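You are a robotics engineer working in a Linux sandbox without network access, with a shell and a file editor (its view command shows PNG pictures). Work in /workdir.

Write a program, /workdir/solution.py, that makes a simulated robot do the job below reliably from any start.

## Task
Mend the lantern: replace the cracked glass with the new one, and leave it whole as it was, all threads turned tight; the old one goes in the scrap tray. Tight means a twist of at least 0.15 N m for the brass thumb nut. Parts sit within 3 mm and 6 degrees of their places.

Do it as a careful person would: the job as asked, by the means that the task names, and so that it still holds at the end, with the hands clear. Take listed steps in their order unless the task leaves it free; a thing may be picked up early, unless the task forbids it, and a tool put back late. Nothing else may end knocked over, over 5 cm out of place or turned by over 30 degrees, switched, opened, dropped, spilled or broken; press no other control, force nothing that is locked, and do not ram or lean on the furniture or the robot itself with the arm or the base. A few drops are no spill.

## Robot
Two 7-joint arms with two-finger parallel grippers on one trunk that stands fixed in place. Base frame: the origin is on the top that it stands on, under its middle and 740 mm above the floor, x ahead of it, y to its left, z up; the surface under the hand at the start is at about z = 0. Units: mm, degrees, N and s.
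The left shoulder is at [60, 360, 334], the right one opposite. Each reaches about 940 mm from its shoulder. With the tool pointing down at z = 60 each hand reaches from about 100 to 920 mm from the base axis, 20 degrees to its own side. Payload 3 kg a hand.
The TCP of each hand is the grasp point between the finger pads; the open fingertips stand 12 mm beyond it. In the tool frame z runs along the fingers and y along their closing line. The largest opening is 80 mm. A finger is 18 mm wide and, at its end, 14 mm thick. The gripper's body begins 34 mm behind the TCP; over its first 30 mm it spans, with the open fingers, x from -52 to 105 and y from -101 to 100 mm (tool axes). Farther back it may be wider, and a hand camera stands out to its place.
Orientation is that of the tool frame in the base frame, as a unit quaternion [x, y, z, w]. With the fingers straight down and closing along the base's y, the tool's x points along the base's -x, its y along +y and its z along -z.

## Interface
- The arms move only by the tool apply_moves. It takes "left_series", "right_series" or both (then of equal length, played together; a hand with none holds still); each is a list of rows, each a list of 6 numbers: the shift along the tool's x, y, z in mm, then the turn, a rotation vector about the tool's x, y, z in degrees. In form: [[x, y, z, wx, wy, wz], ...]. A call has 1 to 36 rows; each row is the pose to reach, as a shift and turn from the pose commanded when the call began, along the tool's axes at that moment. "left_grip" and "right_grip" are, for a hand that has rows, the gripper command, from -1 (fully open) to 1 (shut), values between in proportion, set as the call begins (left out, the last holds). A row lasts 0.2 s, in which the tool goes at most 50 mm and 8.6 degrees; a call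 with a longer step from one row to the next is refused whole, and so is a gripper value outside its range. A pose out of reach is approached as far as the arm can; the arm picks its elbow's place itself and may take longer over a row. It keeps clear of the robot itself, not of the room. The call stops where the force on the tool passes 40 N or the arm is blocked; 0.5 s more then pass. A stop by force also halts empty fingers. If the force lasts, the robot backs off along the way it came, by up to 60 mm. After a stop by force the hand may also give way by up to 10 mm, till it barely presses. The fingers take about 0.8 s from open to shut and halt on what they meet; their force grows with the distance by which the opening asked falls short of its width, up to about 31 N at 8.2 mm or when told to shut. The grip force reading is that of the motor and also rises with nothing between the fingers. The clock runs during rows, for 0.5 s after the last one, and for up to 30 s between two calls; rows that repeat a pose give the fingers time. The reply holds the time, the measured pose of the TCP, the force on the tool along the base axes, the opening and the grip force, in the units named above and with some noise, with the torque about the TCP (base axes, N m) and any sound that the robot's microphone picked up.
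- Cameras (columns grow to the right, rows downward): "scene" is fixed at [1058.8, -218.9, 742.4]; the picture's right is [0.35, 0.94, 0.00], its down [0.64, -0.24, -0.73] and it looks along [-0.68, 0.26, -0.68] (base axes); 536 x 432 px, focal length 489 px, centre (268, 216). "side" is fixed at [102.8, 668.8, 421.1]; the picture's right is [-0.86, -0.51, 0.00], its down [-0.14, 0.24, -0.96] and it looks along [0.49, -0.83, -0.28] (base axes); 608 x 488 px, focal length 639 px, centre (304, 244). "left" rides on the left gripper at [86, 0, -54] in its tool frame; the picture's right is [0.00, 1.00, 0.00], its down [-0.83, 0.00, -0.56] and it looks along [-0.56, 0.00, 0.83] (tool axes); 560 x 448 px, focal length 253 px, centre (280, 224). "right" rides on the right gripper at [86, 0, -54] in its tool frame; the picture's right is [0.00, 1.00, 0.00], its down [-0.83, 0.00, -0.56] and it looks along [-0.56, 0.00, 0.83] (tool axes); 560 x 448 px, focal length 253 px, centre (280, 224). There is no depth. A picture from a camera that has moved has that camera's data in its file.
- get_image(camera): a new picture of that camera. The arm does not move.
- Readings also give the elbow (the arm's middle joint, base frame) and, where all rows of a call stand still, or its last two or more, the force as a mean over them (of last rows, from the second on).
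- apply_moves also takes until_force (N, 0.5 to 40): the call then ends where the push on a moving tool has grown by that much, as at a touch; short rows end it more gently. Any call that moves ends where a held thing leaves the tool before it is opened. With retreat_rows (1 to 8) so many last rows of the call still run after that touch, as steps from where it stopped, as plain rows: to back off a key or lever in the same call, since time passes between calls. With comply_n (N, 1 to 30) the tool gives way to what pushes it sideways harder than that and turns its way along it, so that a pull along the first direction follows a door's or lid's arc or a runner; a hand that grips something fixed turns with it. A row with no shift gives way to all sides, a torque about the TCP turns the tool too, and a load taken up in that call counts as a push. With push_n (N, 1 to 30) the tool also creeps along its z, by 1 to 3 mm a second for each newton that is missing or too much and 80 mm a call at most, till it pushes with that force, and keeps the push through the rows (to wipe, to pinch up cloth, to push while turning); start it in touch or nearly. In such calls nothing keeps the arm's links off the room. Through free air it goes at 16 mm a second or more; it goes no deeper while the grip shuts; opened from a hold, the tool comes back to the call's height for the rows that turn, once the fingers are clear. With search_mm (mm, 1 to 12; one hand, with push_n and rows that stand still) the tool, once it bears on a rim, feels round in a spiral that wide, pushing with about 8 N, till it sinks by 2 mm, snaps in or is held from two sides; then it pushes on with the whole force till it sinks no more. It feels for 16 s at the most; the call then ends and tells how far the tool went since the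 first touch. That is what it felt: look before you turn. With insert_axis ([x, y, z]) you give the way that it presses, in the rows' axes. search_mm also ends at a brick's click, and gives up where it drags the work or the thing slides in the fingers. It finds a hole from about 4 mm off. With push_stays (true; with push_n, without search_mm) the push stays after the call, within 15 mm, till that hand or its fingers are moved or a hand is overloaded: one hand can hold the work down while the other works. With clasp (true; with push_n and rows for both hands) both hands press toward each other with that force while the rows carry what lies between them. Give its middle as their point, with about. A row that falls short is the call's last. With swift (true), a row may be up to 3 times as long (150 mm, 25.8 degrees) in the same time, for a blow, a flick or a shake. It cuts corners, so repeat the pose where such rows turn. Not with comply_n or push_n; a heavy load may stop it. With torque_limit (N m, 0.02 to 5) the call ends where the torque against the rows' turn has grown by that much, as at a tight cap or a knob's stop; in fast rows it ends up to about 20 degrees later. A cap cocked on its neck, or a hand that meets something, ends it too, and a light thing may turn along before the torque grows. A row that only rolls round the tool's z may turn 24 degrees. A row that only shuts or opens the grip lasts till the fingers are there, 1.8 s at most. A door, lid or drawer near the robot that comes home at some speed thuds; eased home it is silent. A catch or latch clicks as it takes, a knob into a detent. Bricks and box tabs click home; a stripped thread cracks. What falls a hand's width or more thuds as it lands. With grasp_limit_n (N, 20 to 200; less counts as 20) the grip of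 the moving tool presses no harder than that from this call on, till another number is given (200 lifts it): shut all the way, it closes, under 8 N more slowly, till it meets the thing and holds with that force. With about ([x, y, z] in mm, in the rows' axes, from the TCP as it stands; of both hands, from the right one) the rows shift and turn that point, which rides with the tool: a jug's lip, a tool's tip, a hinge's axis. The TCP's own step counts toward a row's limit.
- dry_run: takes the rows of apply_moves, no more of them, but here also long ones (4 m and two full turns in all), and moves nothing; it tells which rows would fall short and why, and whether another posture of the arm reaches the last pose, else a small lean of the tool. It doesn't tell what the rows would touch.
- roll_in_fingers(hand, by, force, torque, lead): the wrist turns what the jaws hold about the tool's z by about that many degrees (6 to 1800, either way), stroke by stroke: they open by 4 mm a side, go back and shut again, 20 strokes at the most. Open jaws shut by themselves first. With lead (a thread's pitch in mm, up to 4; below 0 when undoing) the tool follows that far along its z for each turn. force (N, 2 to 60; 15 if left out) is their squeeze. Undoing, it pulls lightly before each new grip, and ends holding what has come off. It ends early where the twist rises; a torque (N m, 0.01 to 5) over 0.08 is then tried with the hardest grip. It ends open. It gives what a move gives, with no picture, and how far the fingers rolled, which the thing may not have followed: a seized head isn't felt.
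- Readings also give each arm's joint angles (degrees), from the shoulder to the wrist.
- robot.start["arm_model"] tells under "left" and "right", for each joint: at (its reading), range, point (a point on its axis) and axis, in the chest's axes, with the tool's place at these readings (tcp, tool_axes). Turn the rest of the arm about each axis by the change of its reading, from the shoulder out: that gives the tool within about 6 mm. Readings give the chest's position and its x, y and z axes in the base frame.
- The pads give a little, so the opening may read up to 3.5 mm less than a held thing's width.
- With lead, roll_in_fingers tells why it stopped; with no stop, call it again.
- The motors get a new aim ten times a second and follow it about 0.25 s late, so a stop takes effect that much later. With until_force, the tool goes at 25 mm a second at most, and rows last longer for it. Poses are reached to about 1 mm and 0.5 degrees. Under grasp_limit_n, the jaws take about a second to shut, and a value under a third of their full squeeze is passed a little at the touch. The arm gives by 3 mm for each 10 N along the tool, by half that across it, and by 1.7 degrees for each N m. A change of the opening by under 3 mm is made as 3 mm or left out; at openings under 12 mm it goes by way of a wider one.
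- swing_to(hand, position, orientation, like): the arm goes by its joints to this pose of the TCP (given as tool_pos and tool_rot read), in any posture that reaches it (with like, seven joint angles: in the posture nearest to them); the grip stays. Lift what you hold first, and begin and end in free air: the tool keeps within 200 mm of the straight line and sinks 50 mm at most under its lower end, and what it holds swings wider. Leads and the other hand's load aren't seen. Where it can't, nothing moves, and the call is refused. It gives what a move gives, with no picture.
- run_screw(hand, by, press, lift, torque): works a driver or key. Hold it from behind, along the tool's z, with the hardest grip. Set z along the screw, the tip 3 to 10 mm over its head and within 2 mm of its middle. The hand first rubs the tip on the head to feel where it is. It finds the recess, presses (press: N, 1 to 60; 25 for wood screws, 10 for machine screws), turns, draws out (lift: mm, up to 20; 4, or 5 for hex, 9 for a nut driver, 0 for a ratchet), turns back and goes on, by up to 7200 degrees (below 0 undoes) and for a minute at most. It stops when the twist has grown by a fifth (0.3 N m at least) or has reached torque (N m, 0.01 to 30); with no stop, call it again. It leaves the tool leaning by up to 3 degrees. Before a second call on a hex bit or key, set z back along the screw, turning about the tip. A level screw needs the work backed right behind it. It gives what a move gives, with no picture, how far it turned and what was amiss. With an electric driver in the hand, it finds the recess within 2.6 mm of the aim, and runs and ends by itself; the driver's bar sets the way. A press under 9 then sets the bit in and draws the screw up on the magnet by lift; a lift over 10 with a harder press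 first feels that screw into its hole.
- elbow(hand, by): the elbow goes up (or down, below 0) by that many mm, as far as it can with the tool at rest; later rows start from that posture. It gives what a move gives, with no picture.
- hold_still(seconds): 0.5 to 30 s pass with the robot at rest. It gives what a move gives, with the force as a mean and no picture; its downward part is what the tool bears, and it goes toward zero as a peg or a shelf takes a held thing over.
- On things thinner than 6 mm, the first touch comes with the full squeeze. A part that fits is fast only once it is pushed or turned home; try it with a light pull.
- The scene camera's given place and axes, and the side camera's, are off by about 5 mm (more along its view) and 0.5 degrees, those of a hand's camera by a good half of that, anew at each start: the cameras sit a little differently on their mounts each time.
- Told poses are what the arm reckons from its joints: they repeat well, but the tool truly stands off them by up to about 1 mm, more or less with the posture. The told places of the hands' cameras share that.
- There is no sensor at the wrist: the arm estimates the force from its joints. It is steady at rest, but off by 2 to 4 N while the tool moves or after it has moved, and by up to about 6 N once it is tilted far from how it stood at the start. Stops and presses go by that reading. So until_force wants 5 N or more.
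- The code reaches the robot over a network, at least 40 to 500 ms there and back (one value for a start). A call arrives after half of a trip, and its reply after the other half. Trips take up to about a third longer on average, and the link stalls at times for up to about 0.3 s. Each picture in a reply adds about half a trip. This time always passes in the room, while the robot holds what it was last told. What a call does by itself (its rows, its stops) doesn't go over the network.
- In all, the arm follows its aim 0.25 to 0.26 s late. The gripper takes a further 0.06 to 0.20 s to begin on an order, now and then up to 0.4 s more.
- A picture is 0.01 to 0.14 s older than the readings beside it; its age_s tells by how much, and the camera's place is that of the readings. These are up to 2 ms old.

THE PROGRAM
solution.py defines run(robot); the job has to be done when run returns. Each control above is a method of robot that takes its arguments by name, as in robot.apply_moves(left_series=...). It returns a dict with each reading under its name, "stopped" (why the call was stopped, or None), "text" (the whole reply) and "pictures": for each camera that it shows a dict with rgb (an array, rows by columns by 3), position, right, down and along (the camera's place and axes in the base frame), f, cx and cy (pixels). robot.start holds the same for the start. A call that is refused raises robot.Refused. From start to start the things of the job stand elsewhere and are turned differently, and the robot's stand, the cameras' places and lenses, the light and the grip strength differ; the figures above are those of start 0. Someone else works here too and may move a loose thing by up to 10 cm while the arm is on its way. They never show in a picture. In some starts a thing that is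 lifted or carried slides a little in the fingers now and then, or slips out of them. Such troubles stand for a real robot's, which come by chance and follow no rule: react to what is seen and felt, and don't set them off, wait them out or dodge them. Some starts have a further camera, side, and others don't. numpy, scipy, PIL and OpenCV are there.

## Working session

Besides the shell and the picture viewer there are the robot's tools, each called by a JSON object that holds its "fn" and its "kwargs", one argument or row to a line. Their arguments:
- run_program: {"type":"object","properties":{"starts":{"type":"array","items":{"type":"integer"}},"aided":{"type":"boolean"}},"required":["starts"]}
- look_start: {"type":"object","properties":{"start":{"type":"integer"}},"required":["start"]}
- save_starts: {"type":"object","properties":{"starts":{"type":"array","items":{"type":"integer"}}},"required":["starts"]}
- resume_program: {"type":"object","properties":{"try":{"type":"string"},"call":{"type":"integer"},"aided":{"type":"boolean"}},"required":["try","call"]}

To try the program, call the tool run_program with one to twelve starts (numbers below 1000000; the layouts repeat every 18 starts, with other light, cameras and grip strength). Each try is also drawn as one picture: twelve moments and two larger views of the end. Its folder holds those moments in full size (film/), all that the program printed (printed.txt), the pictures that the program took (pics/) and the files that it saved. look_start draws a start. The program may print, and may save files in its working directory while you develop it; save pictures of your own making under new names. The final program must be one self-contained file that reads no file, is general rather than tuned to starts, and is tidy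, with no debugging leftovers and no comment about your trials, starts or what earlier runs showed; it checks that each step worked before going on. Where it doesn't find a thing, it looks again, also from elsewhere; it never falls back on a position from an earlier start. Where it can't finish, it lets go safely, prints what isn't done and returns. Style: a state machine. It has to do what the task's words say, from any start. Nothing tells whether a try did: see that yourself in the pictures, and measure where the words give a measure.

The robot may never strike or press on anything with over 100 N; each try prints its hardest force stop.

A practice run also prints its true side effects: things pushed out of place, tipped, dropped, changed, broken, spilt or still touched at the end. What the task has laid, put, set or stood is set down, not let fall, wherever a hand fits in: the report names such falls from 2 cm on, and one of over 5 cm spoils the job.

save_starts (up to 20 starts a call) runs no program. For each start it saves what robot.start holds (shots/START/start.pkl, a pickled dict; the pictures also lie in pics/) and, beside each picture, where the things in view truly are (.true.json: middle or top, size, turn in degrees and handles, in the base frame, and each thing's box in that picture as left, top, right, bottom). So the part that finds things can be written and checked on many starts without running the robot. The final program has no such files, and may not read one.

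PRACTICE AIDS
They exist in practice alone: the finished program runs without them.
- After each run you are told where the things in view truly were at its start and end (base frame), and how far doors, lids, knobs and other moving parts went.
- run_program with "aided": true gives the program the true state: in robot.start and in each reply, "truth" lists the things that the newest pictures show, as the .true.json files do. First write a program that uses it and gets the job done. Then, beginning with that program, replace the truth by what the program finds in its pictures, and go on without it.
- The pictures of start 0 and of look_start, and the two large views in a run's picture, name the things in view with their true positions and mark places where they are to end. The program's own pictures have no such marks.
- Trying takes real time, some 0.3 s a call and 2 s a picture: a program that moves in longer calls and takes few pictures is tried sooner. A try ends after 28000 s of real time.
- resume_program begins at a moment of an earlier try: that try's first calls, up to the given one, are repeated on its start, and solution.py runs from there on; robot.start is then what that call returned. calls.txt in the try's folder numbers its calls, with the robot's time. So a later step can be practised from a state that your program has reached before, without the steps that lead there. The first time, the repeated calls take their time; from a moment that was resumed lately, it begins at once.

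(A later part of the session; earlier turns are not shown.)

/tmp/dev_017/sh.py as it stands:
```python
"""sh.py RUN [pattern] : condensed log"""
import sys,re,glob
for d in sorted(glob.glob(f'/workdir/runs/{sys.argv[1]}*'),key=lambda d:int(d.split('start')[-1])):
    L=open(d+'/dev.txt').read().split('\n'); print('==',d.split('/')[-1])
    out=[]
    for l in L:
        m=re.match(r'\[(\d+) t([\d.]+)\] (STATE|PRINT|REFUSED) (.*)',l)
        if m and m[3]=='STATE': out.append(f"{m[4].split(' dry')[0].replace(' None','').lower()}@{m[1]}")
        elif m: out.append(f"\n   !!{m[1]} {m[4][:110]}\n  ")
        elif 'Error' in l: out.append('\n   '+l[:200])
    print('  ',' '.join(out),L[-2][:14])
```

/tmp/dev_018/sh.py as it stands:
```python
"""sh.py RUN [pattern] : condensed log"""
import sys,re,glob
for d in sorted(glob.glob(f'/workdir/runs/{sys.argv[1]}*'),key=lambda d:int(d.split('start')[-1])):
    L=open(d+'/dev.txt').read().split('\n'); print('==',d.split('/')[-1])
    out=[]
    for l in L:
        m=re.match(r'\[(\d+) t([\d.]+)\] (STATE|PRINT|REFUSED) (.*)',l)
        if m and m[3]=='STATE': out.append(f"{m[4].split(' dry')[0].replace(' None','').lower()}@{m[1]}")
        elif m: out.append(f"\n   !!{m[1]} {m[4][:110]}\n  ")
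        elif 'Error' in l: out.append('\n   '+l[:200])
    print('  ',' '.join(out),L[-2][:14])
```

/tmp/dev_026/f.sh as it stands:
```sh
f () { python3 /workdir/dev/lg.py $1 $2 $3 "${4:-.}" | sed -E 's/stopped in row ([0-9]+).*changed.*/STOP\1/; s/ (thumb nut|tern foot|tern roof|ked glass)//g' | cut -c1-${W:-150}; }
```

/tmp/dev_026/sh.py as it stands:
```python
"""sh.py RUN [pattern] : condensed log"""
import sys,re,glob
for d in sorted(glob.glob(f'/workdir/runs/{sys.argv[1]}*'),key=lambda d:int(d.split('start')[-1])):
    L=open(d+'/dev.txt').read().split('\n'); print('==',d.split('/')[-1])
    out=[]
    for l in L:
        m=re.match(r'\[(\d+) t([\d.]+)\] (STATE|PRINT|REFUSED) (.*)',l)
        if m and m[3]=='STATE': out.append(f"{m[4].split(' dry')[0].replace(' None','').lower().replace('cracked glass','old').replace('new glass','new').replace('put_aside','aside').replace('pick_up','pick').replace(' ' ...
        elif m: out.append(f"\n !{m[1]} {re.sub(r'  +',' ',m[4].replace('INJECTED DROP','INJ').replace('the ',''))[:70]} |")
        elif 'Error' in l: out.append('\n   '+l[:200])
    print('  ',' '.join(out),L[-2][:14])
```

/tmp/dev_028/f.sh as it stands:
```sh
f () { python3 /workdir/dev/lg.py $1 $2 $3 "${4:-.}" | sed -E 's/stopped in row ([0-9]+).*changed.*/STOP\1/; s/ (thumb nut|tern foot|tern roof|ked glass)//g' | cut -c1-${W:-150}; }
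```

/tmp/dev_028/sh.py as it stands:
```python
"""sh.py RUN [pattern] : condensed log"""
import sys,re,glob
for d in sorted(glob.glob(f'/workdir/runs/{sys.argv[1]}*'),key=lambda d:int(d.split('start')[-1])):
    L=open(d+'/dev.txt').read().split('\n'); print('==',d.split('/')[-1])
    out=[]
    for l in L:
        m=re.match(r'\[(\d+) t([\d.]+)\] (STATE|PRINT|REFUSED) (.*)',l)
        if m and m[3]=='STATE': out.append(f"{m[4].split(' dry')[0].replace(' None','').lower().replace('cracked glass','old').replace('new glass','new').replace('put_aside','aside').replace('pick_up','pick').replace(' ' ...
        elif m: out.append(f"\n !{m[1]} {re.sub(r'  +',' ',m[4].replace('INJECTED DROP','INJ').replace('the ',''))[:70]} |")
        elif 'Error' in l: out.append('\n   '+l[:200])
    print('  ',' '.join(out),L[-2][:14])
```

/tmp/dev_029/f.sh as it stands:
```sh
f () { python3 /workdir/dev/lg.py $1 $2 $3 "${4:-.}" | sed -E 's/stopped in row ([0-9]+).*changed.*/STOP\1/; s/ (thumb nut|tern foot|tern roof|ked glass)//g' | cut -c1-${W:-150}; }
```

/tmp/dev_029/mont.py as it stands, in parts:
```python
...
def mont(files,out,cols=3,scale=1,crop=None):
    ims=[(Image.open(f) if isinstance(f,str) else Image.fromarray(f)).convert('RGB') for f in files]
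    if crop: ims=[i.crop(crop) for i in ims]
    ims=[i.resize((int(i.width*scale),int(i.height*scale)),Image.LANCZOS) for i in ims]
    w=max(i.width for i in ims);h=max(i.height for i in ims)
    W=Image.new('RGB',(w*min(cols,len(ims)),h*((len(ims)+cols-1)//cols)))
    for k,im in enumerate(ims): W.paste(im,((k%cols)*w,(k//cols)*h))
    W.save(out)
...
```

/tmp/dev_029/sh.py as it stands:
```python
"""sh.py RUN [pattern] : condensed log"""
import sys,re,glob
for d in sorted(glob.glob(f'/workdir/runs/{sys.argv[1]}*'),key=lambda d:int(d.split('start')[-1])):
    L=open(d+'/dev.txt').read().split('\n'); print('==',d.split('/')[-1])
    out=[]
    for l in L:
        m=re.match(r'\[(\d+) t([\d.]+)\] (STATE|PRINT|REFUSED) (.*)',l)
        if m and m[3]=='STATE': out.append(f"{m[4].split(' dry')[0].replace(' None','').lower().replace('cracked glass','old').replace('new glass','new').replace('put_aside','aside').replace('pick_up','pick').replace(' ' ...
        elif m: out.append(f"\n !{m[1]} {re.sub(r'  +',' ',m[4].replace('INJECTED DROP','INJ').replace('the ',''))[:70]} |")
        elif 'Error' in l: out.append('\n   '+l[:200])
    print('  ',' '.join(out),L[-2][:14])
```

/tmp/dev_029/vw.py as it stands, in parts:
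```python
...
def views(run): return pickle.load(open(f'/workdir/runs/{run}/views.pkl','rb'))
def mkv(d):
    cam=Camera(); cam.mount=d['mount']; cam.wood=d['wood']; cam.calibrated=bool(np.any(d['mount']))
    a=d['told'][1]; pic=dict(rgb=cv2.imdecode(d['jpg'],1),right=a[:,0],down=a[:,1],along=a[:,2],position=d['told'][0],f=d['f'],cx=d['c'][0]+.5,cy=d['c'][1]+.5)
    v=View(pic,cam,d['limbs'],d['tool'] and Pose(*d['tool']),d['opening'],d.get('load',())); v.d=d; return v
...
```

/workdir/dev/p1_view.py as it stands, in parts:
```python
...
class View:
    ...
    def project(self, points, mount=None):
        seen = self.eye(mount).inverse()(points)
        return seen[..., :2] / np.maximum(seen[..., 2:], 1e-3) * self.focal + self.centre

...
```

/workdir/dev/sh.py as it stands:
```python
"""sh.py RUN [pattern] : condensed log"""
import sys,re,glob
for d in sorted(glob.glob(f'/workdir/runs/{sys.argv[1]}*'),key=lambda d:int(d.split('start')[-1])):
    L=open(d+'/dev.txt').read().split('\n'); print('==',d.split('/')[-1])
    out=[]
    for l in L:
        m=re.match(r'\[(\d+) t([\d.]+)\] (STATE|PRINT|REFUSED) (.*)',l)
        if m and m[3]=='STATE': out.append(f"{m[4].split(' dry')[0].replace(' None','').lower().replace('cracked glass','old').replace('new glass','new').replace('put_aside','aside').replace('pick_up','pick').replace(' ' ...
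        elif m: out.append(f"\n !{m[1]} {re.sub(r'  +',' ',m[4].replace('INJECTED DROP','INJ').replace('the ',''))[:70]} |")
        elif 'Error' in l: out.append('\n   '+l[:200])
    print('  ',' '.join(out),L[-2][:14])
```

{"fn": "run_program", "kwargs": {
  "starts": [7,151,205,223,13,6,210,211,212,213,214,215],
  "aided": true
}}

```text
start 7: the program ran to its end; ended at 1744 s after 1947 calls; force stops 0; side effects: none; picture: runs/031_start7/film.png
truly, at the start (base frame, mm): glass middle [23.0, 198.0, 55.0], turned -44.0 degrees; lantern roof middle [247.0, 318.0, 161.0], turned -135.0 degrees; brass thumb nut middle [286.0, 357.0, 137.0], turned -135.0 degrees; brass thumb nut middle [209.0, 279.0, 137.0], turned -135.0 degrees; cracked glass middle [247.0, 318.0, 73.0], turned -135.0 degrees; lantern scrap top [337.0, 510.0, 4.0], turned -150.0 degrees; leaflet middle [470.0, 137.0, 133.0], turned -149.0 degrees; scrap tray middle [337.0, 510.0, 18.0], turned -150.0 degrees; lantern foot middle [247.0, 318.0, 71.0], turned -135.0 degrees
truly, at the end (base frame, mm): glass middle [245.0, 321.0, 73.0], turned -23.0 degrees; lantern roof middle [245.0, 320.0, 161.0], turned -128.0 degrees; brass thumb nut middle [279.0, 364.0, 137.0], turned -86.0 degrees; brass thumb nut middle [212.0, 277.0, 137.0], turned -157.0 degrees; cracked glass middle [338.0, 511.0, 59.0], turned -107.0 degrees; lantern scrap top [337.0, 510.0, 4.0], turned -150.0 degrees; leaflet middle [470.0, 137.0, 133.0], turned -149.0 degrees; scrap tray middle [337.0, 510.0, 18.0], turned -150.0 degrees
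UNSCREW: the nut left the fingers
UNSCREW: the nut left the fingers
UNSCREW: the nut left the fingers
SEAT_GLASS: the new glass does not go into its place
SEAT_GLASS: the new glass left the fingers
SEAT_GLASS: the right arm did not get there: out of reach
PICK_UP: the roof left the fingers
The lantern is mended, and the cracked glass is in the tray.

start 151: the program ran to its end; ended at 2373 s after 1622 calls; force stops 1, the hardest at 40 N; side effects: none; picture: runs/031_start151/film.png
truly, at the start (base frame, mm): glass middle [23.0, 198.0, 55.0], turned -44.0 degrees; lantern roof middle [247.0, 318.0, 161.0], turned -135.0 degrees; brass thumb nut middle [286.0, 357.0, 137.0], turned -135.0 degrees; brass thumb nut middle [209.0, 279.0, 137.0], turned -135.0 degrees; cracked glass middle [247.0, 318.0, 73.0], turned -135.0 degrees; lantern scrap top [337.0, 510.0, 4.0], turned -150.0 degrees; leaflet middle [470.0, 137.0, 133.0], turned -149.0 degrees; scrap tray middle [337.0, 510.0, 18.0], turned -150.0 degrees; lantern foot middle [247.0, 318.0, 71.0], turned -135.0 degrees
truly, at the end (base frame, mm): glass middle [243.0, 318.0, 73.0], turned -124.0 degrees; lantern roof middle [243.0, 318.0, 161.0], turned -133.0 degrees; brass thumb nut middle [280.0, 359.0, 137.0], turned -94.0 degrees; brass thumb nut middle [206.0, 278.0, 137.0], turned -156.0 degrees; cracked glass middle [352.0, 514.0, 59.0], turned -174.0 degrees; lantern scrap top [337.0, 510.0, 4.0], turned -150.0 degrees; leaflet middle [470.0, 137.0, 133.0], turned -149.0 degrees; scrap tray middle [337.0, 510.0, 18.0], turned -150.0 degrees; lantern foot middle [243.0, 318.0, 71.0], turned -132.0 degrees
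UNSCREW: the nut left the fingers
UNSCREW: the nut left the fingers
UNSCREW: the nut left the fingers
SEAT_GLASS: the new glass has slid in the fingers
PICK_UP: the nut does not stand where it should
The lantern is mended, and the cracked glass is in the tray.

start 205: the program ran to its end; ended at 1968 s after 1625 calls; force stops 0; side effects: none; picture: runs/031_start205/film.png
truly, at the start (base frame, mm): glass middle [23.0, 198.0, 55.0], turned -44.0 degrees; lantern roof middle [247.0, 318.0, 161.0], turned -135.0 degrees; brass thumb nut middle [286.0, 357.0, 137.0], turned -135.0 degrees; brass thumb nut middle [209.0, 279.0, 137.0], turned -135.0 degrees; cracked glass middle [247.0, 318.0, 73.0], turned -135.0 degrees; lantern scrap top [337.0, 510.0, 4.0], turned -150.0 degrees; leaflet middle [470.0, 137.0, 133.0], turned -149.0 degrees; scrap tray middle [337.0, 510.0, 18.0], turned -150.0 degrees
truly, at the end (base frame, mm): glass middle [242.0, 318.0, 73.0], turned -47.0 degrees; lantern roof middle [243.0, 316.0, 161.0], turned -127.0 degrees; brass thumb nut middle [276.0, 360.0, 137.0], turned -164.0 degrees; brass thumb nut middle [208.0, 273.0, 137.0], turned -153.0 degrees; cracked glass middle [337.0, 520.0, 59.0], turned -71.0 degrees; lantern scrap top [337.0, 510.0, 4.0], turned -150.0 degrees; leaflet middle [470.0, 137.0, 133.0], turned -149.0 degrees; scrap tray middle [337.0, 510.0, 18.0], turned -150.0 degrees; lantern foot middle [242.0, 317.0, 71.0], turned -128.0 degrees
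UNSCREW: the nut left the fingers
UNSCREW: the nut left the fingers
UNSCREW: the nut left the fingers
The lantern is mended, and the cracked glass is in the tray.

start 223: the program ran to its end; ended at 627 s after 522 calls; force stops 0; side effects: none; picture: runs/031_start223/film.png
truly, at the start (base frame, mm): glass middle [23.0, 198.0, 55.0], turned -44.0 degrees; lantern roof middle [247.0, 318.0, 161.0], turned -135.0 degrees; brass thumb nut middle [286.0, 357.0, 137.0], turned -135.0 degrees; brass thumb nut middle [209.0, 279.0, 137.0], turned -135.0 degrees; cracked glass middle [247.0, 318.0, 73.0], turned -135.0 degrees; lantern scrap top [337.0, 510.0, 4.0], turned -150.0 degrees; leaflet middle [470.0, 137.0, 133.0], turned -149.0 degrees; scrap tray middle [337.0, 510.0, 18.0], turned -150.0 degrees; lantern foot middle [247.0, 318.0, 71.0], turned -135.0 degrees
truly, at the end (base frame, mm): glass middle [23.0, 198.0, 55.0], turned -44.0 degrees; lantern roof middle [250.0, 316.0, 161.0], turned -137.0 degrees; brass thumb nut middle [284.0, 355.0, 145.0], turned -98.0 degrees; brass thumb nut middle [209.0, 278.0, 137.0], turned -137.0 degrees; cracked glass middle [250.0, 316.0, 73.0], turned -137.0 degrees; lantern scrap top [337.0, 510.0, 4.0], turned -150.0 degrees; lantern foot middle [250.0, 316.0, 71.0], turned -137.0 degrees; scrap tray middle [337.0, 510.0, 18.0], turned -150.0 degrees; leaflet middle [470.0, 137.0, 133.0], turned -149.0 degrees
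UNSCREW: the nut left the fingers
PICK_UP: the right arm finds no way
PICK_UP: the right arm finds no way
PICK_UP: the right arm finds no way
PICK_UP: the right arm finds no way
PICK_UP: the right arm finds no way
PICK_UP: the right arm finds no way
PICK_UP: the right arm finds no way
Not done: the cracked glass is not in its place; the new glass is not in its place; the nut is not tight; the nut is not tight.

start 13: the program ran to its end; ended at 1741 s after 978 calls; force stops 0; side effects: none; picture: runs/031_start13/film.png
truly, at the start (base frame, mm): glass middle [343.0, 17.0, 55.0], turned -150.0 degrees; lantern roof middle [460.0, -106.0, 161.0], turned 135.0 degrees; brass thumb nut middle [498.0, -145.0, 137.0], turned 135.0 degrees; brass thumb nut middle [421.0, -67.0, 137.0], turned 135.0 degrees; cracked glass middle [460.0, -106.0, 73.0], turned 135.0 degrees; lantern scrap top [611.0, -290.0, 4.0], turned 106.0 degrees; leaflet middle [323.0, -333.0, 133.0], turned 133.0 degrees; lantern foot middle [460.0, -106.0, 71.0], turned 135.0 degrees; scrap tray middle [611.0, -290.0, 18.0], turned 106.0 degrees
truly, at the end (base frame, mm): glass middle [460.0, -105.0, 73.0], turned -76.0 degrees; lantern roof middle [461.0, -105.0, 161.0], turned 141.0 degrees; brass thumb nut middle [502.0, -140.0, 137.0], turned -67.0 degrees; brass thumb nut middle [418.0, -70.0, 137.0], turned -156.0 degrees; cracked glass middle [618.0, -292.0, 59.0], turned 81.0 degrees; lantern scrap top [611.0, -290.0, 4.0], turned 106.0 degrees; leaflet middle [323.0, -333.0, 133.0], turned 133.0 degrees; lantern foot middle [460.0, -105.0, 71.0], turned 140.0 degrees
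UNSCREW: the nut left the fingers
UNSCREW: the nut left the fingers
UNSCREW: the nut left the fingers
The lantern is mended, and the cracked glass is in the tray.

start 6: the program ran to its end; ended at 1676 s after 1203 calls; force stops 0; side effects: none; picture: runs/031_start6/film.png
truly, at the start (base frame, mm): glass middle [328.0, 70.0, 55.0], turned 119.0 degrees; lantern roof middle [460.0, -35.0, 161.0], turned 135.0 degrees; brass thumb nut middle [498.0, -74.0, 137.0], turned 135.0 degrees; brass thumb nut middle [421.0, 3.0, 137.0], turned 135.0 degrees; cracked glass middle [460.0, -35.0, 73.0], turned 135.0 degrees; lantern scrap top [641.0, -92.0, 4.0], turned 140.0 degrees; leaflet middle [344.0, -286.0, 133.0], turned 150.0 degrees; scrap tray middle [641.0, -92.0, 18.0], turned 140.0 degrees; lantern foot middle [460.0, -35.0, 71.0], turned 135.0 degrees
truly, at the end (base frame, mm): glass middle [461.0, -27.0, 73.0], turned 178.0 degrees; lantern roof middle [462.0, -28.0, 161.0], turned 130.0 degrees; brass thumb nut middle [497.0, -70.0, 137.0], turned -18.0 degrees; brass thumb nut middle [426.0, 14.0, 137.0], turned 76.0 degrees; cracked glass middle [638.0, -97.0, 59.0], turned 111.0 degrees; lantern scrap top [641.0, -92.0, 4.0], turned 140.0 degrees; leaflet middle [344.0, -286.0, 133.0], turned 150.0 degrees; lantern foot middle [462.0, -28.0, 71.0], turned 130.0 degrees
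UNSCREW: the nut left the fingers
UNSCREW: the nut left the fingers
UNSCREW: the nut left the fingers
PICK_UP: the nut left the fingers
PICK_UP: the right arm finds no way
PUT_ASIDE: the nut left the fingers
PARK: the left arm did not get there: out of reach
PARK: the left arm did not get there: out of reach
PARK: the left arm did not get there: out of reach
PARK: the left arm did not get there: out of reach
PARK: the left arm did not get there: out of reach
PARK: the left arm did not get there: out of reach
PARK: the left arm did not get there: out of reach
PARK: the left arm did not get there: out of reach
PARK: the left arm did not get there: out of reach
PARK: the left arm did not get there: out of reach
PARK: the left arm did not get there: out of reach
PARK: the left arm did not get there: out of reach
The lantern is mended, and the cracked glass is in the tray.

start 210: the program ran to its end; ended at 1332 s after 720 calls; force stops 0; side effects: none; picture: runs/031_start210/film.png
truly, at the start (base frame, mm): glass middle [396.0, 155.0, 55.0], turned -115.0 degrees; lantern roof middle [389.0, -35.0, 161.0], turned 135.0 degrees; brass thumb nut middle [428.0, -74.0, 137.0], turned 135.0 degrees; brass thumb nut middle [350.0, 4.0, 137.0], turned 135.0 degrees; cracked glass middle [389.0, -35.0, 73.0], turned 135.0 degrees; lantern scrap top [603.0, -77.0, 4.0], turned 125.0 degrees; scrap tray middle [603.0, -77.0, 18.0], turned 125.0 degrees; lantern foot middle [389.0, -35.0, 71.0], turned 135.0 degrees; leaflet middle [210.0, -202.0, 133.0], turned 147.0 degrees
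truly, at the end (base frame, mm): glass middle [396.0, 155.0, 55.0], turned -115.0 degrees; lantern roof middle [386.0, -37.0, 161.0], turned 137.0 degrees; brass thumb nut middle [439.0, -132.0, 12.0], turned 110.0 degrees; brass thumb nut middle [554.0, 84.0, 6.0], turned -38.0 degrees; cracked glass middle [386.0, -37.0, 73.0], turned 137.0 degrees; lantern scrap top [603.0, -77.0, 4.0], turned 125.0 degrees; scrap tray middle [603.0, -77.0, 18.0], turned 125.0 degrees; lantern foot middle [386.0, -37.0, 71.0], turned 137.0 degrees; leaflet middle [210.0, -202.0, 133.0], turned 147.0 degrees
UNSCREW: the nut left the fingers
UNSCREW: the nut left the fingers
UNSCREW: the nut left the fingers
PUT_ASIDE: the nut left the fingers
PICK_UP: the right arm finds no way
PICK_UP: the right arm finds no way
PICK_UP: the left arm finds no way
PICK_UP: the right arm finds no way
PICK_UP: the right arm finds no way
PICK_UP: the left arm finds no way
PICK_UP: the right arm finds no way
Not done: the cracked glass is not in its place; the new glass is not in its place; the nut is not tight; the nut is not tight.

start 211: the program ran to its end; ended at 1602 s after 941 calls; force stops 0; side effects: none; picture: runs/031_start211/film.png
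truly, at the start (base frame, mm): glass middle [343.0, 17.0, 55.0], turned -150.0 degrees; lantern roof middle [460.0, -106.0, 161.0], turned 135.0 degrees; brass thumb nut middle [498.0, -145.0, 137.0], turned 135.0 degrees; brass thumb nut middle [421.0, -67.0, 137.0], turned 135.0 degrees; cracked glass middle [460.0, -106.0, 73.0], turned 135.0 degrees; lantern scrap top [611.0, -290.0, 4.0], turned 106.0 degrees; leaflet middle [323.0, -333.0, 133.0], turned 133.0 degrees; scrap tray middle [611.0, -290.0, 18.0], turned 106.0 degrees; lantern foot middle [460.0, -106.0, 71.0], turned 135.0 degrees
truly, at the end (base frame, mm): glass middle [451.0, -108.0, 73.0], turned -69.0 degrees; lantern roof middle [452.0, -108.0, 161.0], turned 136.0 degrees; brass thumb nut middle [490.0, -146.0, 137.0], turned -84.0 degrees; brass thumb nut middle [412.0, -69.0, 137.0], turned -110.0 degrees; cracked glass middle [607.0, -297.0, 59.0], turned 9.0 degrees; lantern scrap top [611.0, -290.0, 4.0], turned 106.0 degrees; leaflet middle [323.0, -333.0, 133.0], turned 133.0 degrees; lantern foot middle [451.0, -108.0, 71.0], turned 136.0 degrees
UNSCREW: the nut left the fingers
UNSCREW: the nut left the fingers
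UNSCREW: the nut left the fingers
The lantern is mended, and the cracked glass is in the tray.

start 212: the program ran to its end; ended at 2082 s after 1220 calls; force stops 0; side effects: none; picture: runs/031_start212/film.png
truly, at the start (base frame, mm): glass middle [319.0, 72.0, 55.0], turned 102.0 degrees; lantern roof middle [389.0, -35.0, 161.0], turned 135.0 degrees; brass thumb nut middle [428.0, -74.0, 137.0], turned 135.0 degrees; brass thumb nut middle [350.0, 4.0, 137.0], turned 135.0 degrees; cracked glass middle [389.0, -35.0, 73.0], turned 135.0 degrees; lantern scrap top [635.0, -96.0, 4.0], turned 128.0 degrees; scrap tray middle [635.0, -96.0, 18.0], turned 128.0 degrees; leaflet middle [240.0, -212.0, 133.0], turned 146.0 degrees; lantern foot middle [389.0, -35.0, 71.0], turned 135.0 degrees
truly, at the end (base frame, mm): glass middle [379.0, -42.0, 73.0], turned -176.0 degrees; lantern roof middle [380.0, -42.0, 161.0], turned 136.0 degrees; brass thumb nut middle [419.0, -81.0, 137.0], turned -112.0 degrees; brass thumb nut middle [340.0, -4.0, 137.0], turned 43.0 degrees; cracked glass middle [635.0, -100.0, 59.0], turned 27.0 degrees; lantern scrap top [635.0, -96.0, 4.0], turned 128.0 degrees; leaflet middle [240.0, -212.0, 133.0], turned 146.0 degrees
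UNSCREW: the nut left the fingers
UNSCREW: the nut left the fingers
UNSCREW: the nut left the fingers
SEAT_GLASS: the new glass has slid in the fingers
SEAT_ROOF: the roof left the fingers
SET_NUT: the nut left the fingers
PICK_UP: the nut does not stand where it should
The lantern is mended, and the cracked glass is in the tray.

start 213: the program ran to its end; ended at 1584 s after 1035 calls; force stops 0; side effects: none; picture: runs/031_start213/film.png
truly, at the start (base frame, mm): glass middle [445.0, 69.0, 55.0], turned -163.0 degrees; lantern roof middle [460.0, -106.0, 161.0], turned 135.0 degrees; brass thumb nut middle [498.0, -145.0, 137.0], turned 135.0 degrees; brass thumb nut middle [421.0, -67.0, 137.0], turned 135.0 degrees; cracked glass middle [460.0, -106.0, 73.0], turned 135.0 degrees; lantern scrap top [628.0, -291.0, 4.0], turned 147.0 degrees; leaflet middle [369.0, -372.0, 133.0], turned 126.0 degrees; scrap tray middle [628.0, -291.0, 18.0], turned 147.0 degrees
truly, at the end (base frame, mm): glass middle [457.0, -112.0, 73.0], turned -76.0 degrees; lantern roof middle [459.0, -111.0, 161.0], turned 137.0 degrees; brass thumb nut middle [498.0, -149.0, 137.0], turned -69.0 degrees; brass thumb nut middle [417.0, -74.0, 137.0], turned -109.0 degrees; cracked glass middle [630.0, -297.0, 59.0], turned 70.0 degrees; lantern scrap top [628.0, -291.0, 4.0], turned 147.0 degrees; leaflet middle [369.0, -372.0, 133.0], turned 126.0 degrees
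UNSCREW: the nut left the fingers
UNSCREW: the nut left the fingers
UNSCREW: the nut left the fingers
SET_NUT: the nut does not go into its place
The lantern is mended, and the cracked glass is in the tray.

start 214: the program ran to its end; ended at 1555 s after 1060 calls; force stops 0; side effects: none; picture: runs/031_start214/film.png
truly, at the start (base frame, mm): glass middle [363.0, 68.0, 55.0], turned -171.0 degrees; lantern roof middle [460.0, -35.0, 161.0], turned 135.0 degrees; brass thumb nut middle [498.0, -74.0, 137.0], turned 135.0 degrees; brass thumb nut middle [421.0, 3.0, 137.0], turned 135.0 degrees; cracked glass middle [460.0, -35.0, 73.0], turned 135.0 degrees; lantern scrap top [611.0, -198.0, 4.0], turned 164.0 degrees; scrap tray middle [611.0, -198.0, 18.0], turned 164.0 degrees; leaflet middle [229.0, -167.0, 133.0], turned 142.0 degrees; lantern foot middle [460.0, -35.0, 71.0], turned 135.0 degrees
truly, at the end (base frame, mm): glass middle [456.0, -44.0, 73.0], turned -104.0 degrees; lantern roof middle [457.0, -44.0, 161.0], turned 136.0 degrees; brass thumb nut middle [496.0, -82.0, 137.0], turned 126.0 degrees; brass thumb nut middle [417.0, -5.0, 137.0], turned 178.0 degrees; cracked glass middle [608.0, -198.0, 59.0], turned 18.0 degrees; lantern scrap top [611.0, -198.0, 4.0], turned 164.0 degrees
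UNSCREW: the nut left the fingers
UNSCREW: the nut left the fingers
UNSCREW: the nut left the fingers
The lantern is mended, and the cracked glass is in the tray.

start 215: the program ran to its end; ended at 1569 s after 1156 calls; force stops 0; side effects: none; picture: runs/031_start215/film.png
truly, at the start (base frame, mm): glass middle [194.0, 44.0, 55.0], turned 175.0 degrees; lantern roof middle [318.0, -35.0, 161.0], turned 135.0 degrees; brass thumb nut middle [357.0, -74.0, 137.0], turned 135.0 degrees; brass thumb nut middle [279.0, 3.0, 137.0], turned 135.0 degrees; cracked glass middle [318.0, -35.0, 73.0], turned 135.0 degrees; lantern scrap top [451.0, -173.0, 4.0], turned 154.0 degrees; scrap tray middle [451.0, -173.0, 18.0], turned 154.0 degrees; leaflet middle [234.0, -270.0, 133.0], turned 136.0 degrees; lantern foot middle [318.0, -35.0, 71.0], turned 135.0 degrees
truly, at the end (base frame, mm): glass middle [315.0, -44.0, 73.0], turned -122.0 degrees; lantern roof middle [316.0, -44.0, 161.0], turned 148.0 degrees; brass thumb nut middle [362.0, -74.0, 137.0], turned -151.0 degrees; brass thumb nut middle [268.0, -15.0, 137.0], turned -127.0 degrees; cracked glass middle [442.0, -159.0, 59.0], turned 5.0 degrees; lantern scrap top [451.0, -173.0, 4.0], turned 154.0 degrees; leaflet middle [234.0, -270.0, 133.0], turned 136.0 degrees; scrap tray middle [451.0, -173.0, 18.0], turned 154.0 degrees
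UNSCREW: the nut left the fingers
UNSCREW: the nut left the fingers
PUT_ASIDE: the nut left the fingers
UNSCREW: the nut left the fingers
SCRAP: the cracked glass left the fingers
SET_NUT: the nut left the fingers
The lantern is mended, and the cracked glass is in the tray.
```

```bash
cd /workdir; ls runs | grep 031 | tr '\n' ' '; ls -la runs/031_start223 runs/031_start210 | grep pkl
for s in 223 210 6 7; do python3 dev/sh.py 031_start$s | cut -c1-250 | sed -E 's/ (thumb nut|tern roof|ked glass).{0,16}\|/ |/'; done
```

```text
031_start13 031_start151 031_start205 031_start210 031_start211 031_start212 031_start213 031_start214 031_start215 031_start223 031_start6 031_start7 -rw-r--r--  1 agent agent 30258897 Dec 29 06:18 snaps.pkl
-rw-r--r--  1 agent agent 55050857 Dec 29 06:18 views.pkl
-rw-r--r--  1 agent agent 19781106 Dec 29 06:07 snaps.pkl
-rw-r--r--  1 agent agent 27468510 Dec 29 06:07 views.pkl
== 031_start223
   survey@0 unscrew:nut@99 
 !229 INJ on rod | 
 !229 UNSCREW: nut left fingers | search:nut@232 
 !248 noted nut ASTRAY [283.5 356. 139. ] tilt 83 axis -56 | pick:nut@248 
 !248 PICK_UP: right arm finds no way | search:nut@250 
 !265 noted nut ASTRAY [283.7 355.5 139.5] tilt 88 axis 107 | pick:nut@265 
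 !265 PICK_UP: right arm finds no way | search:nut@267 
 !299 noted nut ASTRAY [284.3 357.7 137.2] tilt 82 axis -49 | pick:nut@299 
 !299 PICK_UP: right arm finds no way | search:nut@301 
 !354 noted nut ASTRAY [283. 355.7 139.3] tilt 73 axis 157 | pick:nut@354 
 !354 PICK_UP: right arm finds no way | search:nut@356 
 !482 noted nut ASTRAY [283.8 354.4 138.1] tilt 70 axis 175 | pick:nut@482 
 !482 PICK_UP: right arm finds no way | search:nut@484 
 !499 noted nut ASTRAY [282.9 355.4 140.8] tilt 79 axis 161 | pick:nut@499 
 !499 PICK_UP: right arm finds no way | search:nut@501 
 !510 noted nut ASTRAY [283. 355.2 140.1] tilt 20 axis -75 | pick:nut@510 
 !510 PICK_UP: right arm finds no way | search:nut@512 
 !521 noted nut ASTRAY [282.5 354.9 139.4] tilt 20 axis -70 | pick:nut@521 
 !522 Not done: cracked glass is not in its place; new glass is not in its p | [522 t626.5] P
== 031_start210
   survey@0 unscrew:nut@24 
 !187 INJ on rod | 
 !187 UNSCREW: nut left fingers | search:nut@190 
 !199 noted nut LANTERN [345.6 2.9 142.7] tilt 0 axis 0 | unscrew:nut@199 
 !240 INJ on rod | 
 !240 UNSCREW: nut left fingers | search:nut@243 
 !252 noted nut LANTERN [345.1 2.5 143. ] tilt 0 axis 0 | unscrew:nut@252 
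 !293 INJ on rod | 
 !293 UNSCREW: nut left fingers | search:nut@296 
 !305 noted nut LANTERN [345.2 2.4 142.5] tilt 0 axis 0 | unscrew:nut@305 aside:nut@340 unscrew:nut@349 aside:nut@473 
 !475 PUT_ASIDE: nut left fingers | search:nut@478 
 !502 noted nut ASTRAY [ 438.2 -132.1 13.1] tilt 95 axis 27 | pick:nut@502 
 !502 PICK_UP: right arm finds no way | search:nut@504 
 !535 noted nut ASTRAY [ 439.3 -132.8 12.7] tilt 91 axis 18 | pick:nut@535 
 !535 PICK_UP: right arm finds no way | search:nut@537 
 !567 noted nut ASTRAY [ 438.4 -131.3 12.7] tilt 89 axis 19 | pick:nut@567 
 !567 PICK_UP: left arm finds no way | search:nut@569 
 !599 noted nut ASTRAY [ 438.7 -131.5 13.6] tilt 77 axis 12 | pick:nut@599 
 !599 PICK_UP: right arm finds no way | search:nut@601 
 !622 noted nut ASTRAY [ 438.3 -131.6 12.7] tilt 91 axis 16 | pick:nut@622 
 !622 PICK_UP: right arm finds no way | search:nut@624 
 !655 noted nut ASTRAY [ 439. -132.1 13.3] tilt 84 axis 14 | pick:nut@655 
 !655 PICK_UP: left arm finds no way | search:nut@657 
 !687 noted nut ASTRAY [ 438.5 -131.9 12.9] tilt 88 axis 14 | pick:nut@687 
 !687 PICK_UP: right arm finds no way | search:nut@689 
 !719 noted nut ASTRAY [ 439.1 -131.8 12.8] tilt 88 axis 15 | pick:nut@719 
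 !720 Not done: cracked glass is not in its place; new glass is not in its p | [720 t1331.4] 
== 031_start6
   survey@0 unscrew:nut@24 
 !154 INJ on rod | 
 !154 UNSCREW: nut left fingers | search:nut@157 
 !166 noted nut LANTERN [422.3 6. 142.8] tilt 0 axis 0 | unscrew:nut@166 
 !206 INJ on rod | 
 !206 UNSCREW: nut left fingers | search:nut@209 
 !218 noted nut ASTRAY [419.5 10. 143.4] tilt 34 axis 112 | pick:nut@218 aside:nut@230 search:nut@238 
 !256 noted nut TABLE [582.5 99.8 6. ] tilt 0 axis 0 | unscrew:nut@256 
 !403 INJ on rod | 
 !403 UNSCREW: nut left fingers | search:nut@406 
 !415 noted nut ASTRAY [500.3 -68.7 137.3] tilt 13 axis -94 | pick:nut@415 
 !426 PICK_UP: nut left fingers | search:nut@429 
 !444 noted nut ASTRAY [500.5 -70.1 139.1] tilt 69 axis -2 | pick:nut@444 
 !444 PICK_UP: right arm finds no way | search:nut@446 
 !455 noted nut ASTRAY [501.9 -68.9 140. ] tilt 22 axis -161 | pick:nut@455 aside:nut@470 
 !473 PUT_ASIDE: nut left fingers | search:nut@476 
 !477 PARK: left arm did not get there: out of reach | 
 !478 PARK: left arm did not get there: out of reach | 
 !479 PARK: left arm did not get there: out of reach | 
 !480 PARK: left arm did not get there: out of reach | 
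 !481 PARK: left arm did not get there: out of reach | 
 !482 PARK: left arm did not get there: out of reach | 
 !483 PARK: left arm did not get there: out of reach | 
 !484 PARK: left arm did not get there: out of reach | 
 !485 PARK: left arm did not get there: out of reach | 
 !486 PARK: left arm did not get there: out of reach | 
 !487 PARK: left arm did not get there: out of reach | 
 !488 PARK: left arm did not get there: out of reach | 
 !577 noted nut TABLE [190.2 59.8 6. ] tilt 0 axis 0 | pick:roof@577 aside:roof@590 pick:old@599 scrap:old@613 pick:new@623 seat_glass:new@637 pick:roof@648 seat_roof:roof@660 pick:nut@674 set_nut:nut@688 tighten:nut@703 pick:
 !1203 The lantern is mended, and cracked glass is in tray. | [1203 t1675.8]
== 031_start7
   survey@0 unscrew:nut@90 
 !216 INJ on rod | 
 !216 UNSCREW: nut left fingers | search:nut@219 
 !228 noted nut LANTERN [286.6 362.2 143.1] tilt 0 axis 0 | unscrew:nut@228 
 !260 INJ on rod | 
 !260 UNSCREW: nut left fingers | search:nut@263 
 !272 noted nut LANTERN [286.5 362.6 142.8] tilt 0 axis 0 | unscrew:nut@272 
 !304 INJ on rod | 
 !304 UNSCREW: nut left fingers | search:nut@307 
 !555 noted nut LANTERN [285.9 363.7 142.9] tilt 0 axis 0 | unscrew:nut@555 aside:nut@583 unscrew:nut@594 aside:nut@721 pick:roof@732 aside:roof@744 pick:old@755 aside:old@769 pick:old@779 scrap:old@804 pick:new@814 seat_glass:new@
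 !1011 SEAT_GLASS: new glass does not go into its place | aside:new@1013 pick:new@1022 seat_glass:new@1036 
 !1040 SEAT_GLASS: new glass left fingers | search:new@1043 
 !1135 noted new glass ASTRAY [436.2 373.9 28.9] tilt 90 axis 164 glass [435. | pick:new@1135 aside:new@1147 pick:new@1156 seat_glass:new@1172 
 !1201 SEAT_GLASS: right arm did not get there: out of reach | pick:roof@1211 
 !1225 PICK_UP: roof left fingers | search:roof@1228 
 !1247 noted roof TABLE [ 377.2 -136.1 1.5] tilt 0 axis 0 | pick:roof@1247 seat_roof:roof@1258 pick:nut@1280 set_nut:nut@1294 tighten:nut@1312 pick:nut@1492 set_nut:nut@1505 tighten:nut@1523 inspect@1717 done@1947 
 !1947 The lantern is mended, and cracked glass is in tray. | [1947 t1744.2]
```

```bash
cd /workdir; . dev/f.sh; W=210 f 031_start223 232 266 'fit|guess|noted' | cut -c1-200 | head -40; cat > /tmp/t.py <<'EOF'
import sys; sys.path.insert(0,'/workdir/dev')
from vw import *
ims=[]
for run,c,call0,call1 in (('031_start223',(284,355,145),232,248),('031_start6',(500,-70,143),429,444),('031_start6',(500,-70,143),406,415),('031_start210',(439,-132,12),478,502)):
    V=[d for d in views(run) if call0<=d['call']<=call1]
    for d in (V[:3]+V[-2:] if run[-3:]!='210' else V[-5:]):
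        v=mkv(d); p=v.project(np.array(c,float)).astype(int); r=45 if run[-3:]!='210' else 130
        im=cv2.copyMakeBorder(v.rgb.astype('u1'),200,200,200,200,0)[p[1]+200-r:p[1]+200+r,p[0]+200-r:p[0]+200+r]
        ims.append(cv2.resize(im,(260,260),interpolation=cv2.INTER_CUBIC) if im.size else np.zeros((260,260,3),'u1'))
mont(ims,'/tmp/o.png',5)
EOF
python3 /tmp/t.py
```

```text
[241] guesses nut [34, 35, 36] ['[283.5 356. 139. ] t83 s0.85', '[230. 382.8 13.4] t80 s0.34', '[238.5 394.5 12.8] t88 s0.28'] [284.0, 355.0, 145.0] y-98.0 t51 | [209.0, 278.0, 137.0] y-137.0 t0 
[241] guesses nut [34, 35, 36] ['[226.5 385.5 6. ] t0 s0.31', '[234.7 401.3 6. ] t0 s0.23', '[350.8 351. 6. ] t0 s0.19'] [284.0, 355.0, 145.0] y-98.0 t51 | [209.0, 278.0, 137.0] y-137.0 t0 
[241] fit NUT [34, 35, 36] [283.4 354.3 137. ] y0.0 t0.0 d[-5.3 1.4 0.4] s0.00 BAD [284.0, 355.0, 145.0] y-98.0 t51 | [209.0, 278.0, 137.0] y-137.0 t0 
[241] fit NUT_UNDERSIDE [34, 35, 36] [283.5 354.3 136.8] y0.0 t0.0 d[-5.2 1.3 0.2] s0.08 BAD [284.0, 355.0, 145.0] y-98.0 t51 | [209.0, 278.0, 137.0] y-137.0 t0 
[241] fit NUT [34, 35, 36] [283.2 354.2 137.2] y0.0 t0.0 d[-0.3 -1.8 4.2] s0.00 BAD [284.0, 355.0, 145.0] y-98.0 t51 | [209.0, 278.0, 137.0] y-137.0 t0 
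[241] fit NUT_UNDERSIDE [34, 35, 36] [283.2 354.2 137.2] y0.0 t0.0 d[-0.2 -1.8 4.2] s0.08 BAD [284.0, 355.0, 145.0] y-98.0 t51 | [209.0, 278.0, 137.0] y-137.0 t0 
[241] fit NUT [34, 35, 36] [232.5 386.5 4.9] y0.0 t0.0 d[ 2.5 3.7 -2.6] s0.04 BAD [284.0, 355.0, 145.0] y-98.0 t51 | [209.0, 278.0, 137.0] y-137.0 t0 
[241] fit NUT_UNDERSIDE [34, 35, 36] [232.9 386.5 5.6] y0.0 t0.0 d[ 2.9 3.7 -1.9] s0.04 BAD [284.0, 355.0, 145.0] y-98.0 t51 | [209.0, 278.0, 137.0] y-137.0 t0 
[241] fit NUT [34, 35, 36] [237.5 389.1 7.3] y0.0 t0.0 d[-1. -5.4 0.6] s0.06 BAD [284.0, 355.0, 145.0] y-98.0 t51 | [209.0, 278.0, 137.0] y-137.0 t0 
[241] fit NUT_UNDERSIDE [34, 35, 36] [237.2 389. 5.8] y0.0 t0.0 d[-1.3 -5.5 -0.9] s0.06 BAD [284.0, 355.0, 145.0] y-98.0 t51 | [209.0, 278.0, 137.0] y-137.0 t0 
[241] fit NUT [34, 35, 36] [232.5 386.5 5.2] y0.0 t0.0 d[6. 1. 5.2] s0.04 BAD [284.0, 355.0, 145.0] y-98.0 t51 | [209.0, 278.0, 137.0] y-137.0 t0 
[241] fit NUT_UNDERSIDE [34, 35, 36] [232.1 386.7 4.2] y0.0 t0.0 d[5.6 1.2 4.2] s0.06 BAD [284.0, 355.0, 145.0] y-98.0 t51 | [209.0, 278.0, 137.0] y-137.0 t0 
[248] fit NUT [37] [286.1 359.6 150.7] y-220.5 t100.8 d[-0.7 8.5 11. ] s0.00 BAD [284.0, 355.0, 145.0] y-98.0 t51 | [209.0, 278.0, 137.0] y-137.0 t0 
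[248] fit NUT_UNDERSIDE [37] [286. 360.5 152. ] y-219.6 t100.8 d[-0.8 9.4 12.3] s0.00 BAD [284.0, 355.0, 145.0] y-98.0 t51 | [209.0, 278.0, 137.0] y-137.0 t0 
[248] fit NUT [38] [278.7 367.1 130.8] y-64.1 t79.0 d[-1.5 6.1 -7.5] s0.12 BAD [284.0, 355.0, 145.0] y-98.0 t51 | [209.0, 278.0, 137.0] y-137.0 t0 
[248] fit NUT_UNDERSIDE [38] [278.9 366.6 131.5] y-66.0 t80.1 d[-1.2 5.7 -6.8] s0.19 BAD [284.0, 355.0, 145.0] y-98.0 t51 | [209.0, 278.0, 137.0] y-137.0 t0 
[248] PRINT noted nut ASTRAY [283.5 356. 139. ] tilt 83 axis -56 [284.0, 355.0, 145.0] y-98.0 t51 | [209.0, 278.0, 137.0] y-137.0 t0 
[259] guesses nut [39, 40, 41] ['[283.7 355.5 139.5] t88 s0.87', '[231.3 383.5 12.8] t39 s0.32', '[300.3 367.2 94.6] t68 s0.27'] [284.0, 355.0, 145.0] y-98.0 t51 | [209.0, 278.0, 137.0] y-137.0 t0 
[259] guesses nut [39, 40, 41] ['[230. 385.9 6. ] t0 s0.30', '[235.5 400.6 6. ] t0 s0.21', '[354.5 355.4 6. ] t0 s0.19'] [284.0, 355.0, 145.0] y-98.0 t51 | [209.0, 278.0, 137.0] y-137.0 t0 
[259] fit NUT [39, 40, 41] [283.1 354.5 136.8] y0.0 t0.0 d[-5.6 1.6 0.2] s0.02 BAD [284.0, 355.0, 145.0] y-98.0 t51 | [209.0, 278.0, 137.0] y-137.0 t0 
[259] fit NUT_UNDERSIDE [39, 40, 41] [282.9 354.5 137. ] y0.0 t0.0 d[-5.8 1.6 0.4] s0.10 BAD [284.0, 355.0, 145.0] y-98.0 t51 | [209.0, 278.0, 137.0] y-137.0 t0 
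[259] fit NUT [39, 40, 41] [283. 354.5 137. ] y0.0 t0.0 d[-0.7 -1. 3.5] s0.02 BAD [284.0, 355.0, 145.0] y-98.0 t51 | [209.0, 278.0, 137.0] y-137.0 t0 
[259] fit NUT_UNDERSIDE [39, 40, 41] [282.8 354.4 137.2] y0.0 t0.0 d[-0.9 -1. 3.6] s0.10 BAD [284.0, 355.0, 145.0] y-98.0 t51 | [209.0, 278.0, 137.0] y-137.0 t0 
[259] fit NUT [39, 40, 41] [232.1 386.4 3.9] y0.0 t0.0 d[ 0.9 2.9 -2.9] s0.00 BAD [284.0, 355.0, 145.0] y-98.0 t51 | [209.0, 278.0, 137.0] y-137.0 t0 
[259] fit NUT_UNDERSIDE [39, 40, 41] [232.2 386.5 4.1] y0.0 t0.0 d[ 1. 2.9 -2.8] s0.00 BAD [284.0, 355.0, 145.0] y-98.0 t51 | [209.0, 278.0, 137.0] y-137.0 t0 
[259] fit NUT [39, 40, 41] [296.7 361.8 102.2] y0.0 t0.0 d[-3.6 -5.4 13.6] s0.15 BAD [284.0, 355.0, 145.0] y-98.0 t51 | [209.0, 278.0, 137.0] y-137.0 t0 
[259] fit NUT_UNDERSIDE [39, 40, 41] [296.8 361.8 102.2] y0.0 t0.0 d[-3.5 -5.4 13.6] s0.12 BAD [284.0, 355.0, 145.0] y-98.0 t51 | [209.0, 278.0, 137.0] y-137.0 t0 
[259] fit NUT [39, 40, 41] [232.2 386.5 3.9] y0.0 t0.0 d[2.2 0.6 3.9] s0.00 BAD [284.0, 355.0, 145.0] y-98.0 t51 | [209.0, 278.0, 137.0] y-137.0 t0 
[259] fit NUT_UNDERSIDE [39, 40, 41] [232.2 386.5 3.9] y0.0 t0.0 d[2.2 0.6 3.9] s0.00 BAD [284.0, 355.0, 145.0] y-98.0 t51 | [209.0, 278.0, 137.0] y-137.0 t0 
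[265] fit NUT [42] [284.1 389.7 112.4] y63.6 t73.7 d[ 2.1 28.5 -27.4] s0.06 BAD [284.0, 355.0, 145.0] y-98.0 t51 | [209.0, 278.0, 137.0] y-137.0 t0 
[265] fit NUT_UNDERSIDE [42] [281.8 379.6 124.5] y87.0 t83.8 d[ -0.2 18.4 -15.3] s0.12 BAD [284.0, 355.0, 145.0] y-98.0 t51 | [209.0, 278.0, 137.0] y-137.0 t0 
[265] fit NUT [43] [283.6 347.2 142.2] y-86.5 t90.4 d[-1.9 -2.6 2.9] s0.19 BAD [284.0, 355.0, 145.0] y-98.0 t51 | [209.0, 278.0, 137.0] y-137.0 t0 
[265] fit NUT_UNDERSIDE [43] [283.5 347.5 142.6] y-85.5 t90.4 d[-2. -2.3 3.3] s0.12 BAD [284.0, 355.0, 145.0] y-98.0 t51 | [209.0, 278.0, 137.0] y-137.0 t0 
[265] PRINT noted nut ASTRAY [283.7 355.5 139.5] tilt 88 axis 107 [284.0, 355.0, 145.0] y-98.0 t51 | [209.0, 278.0, 137.0] y-137.0 t0 
```

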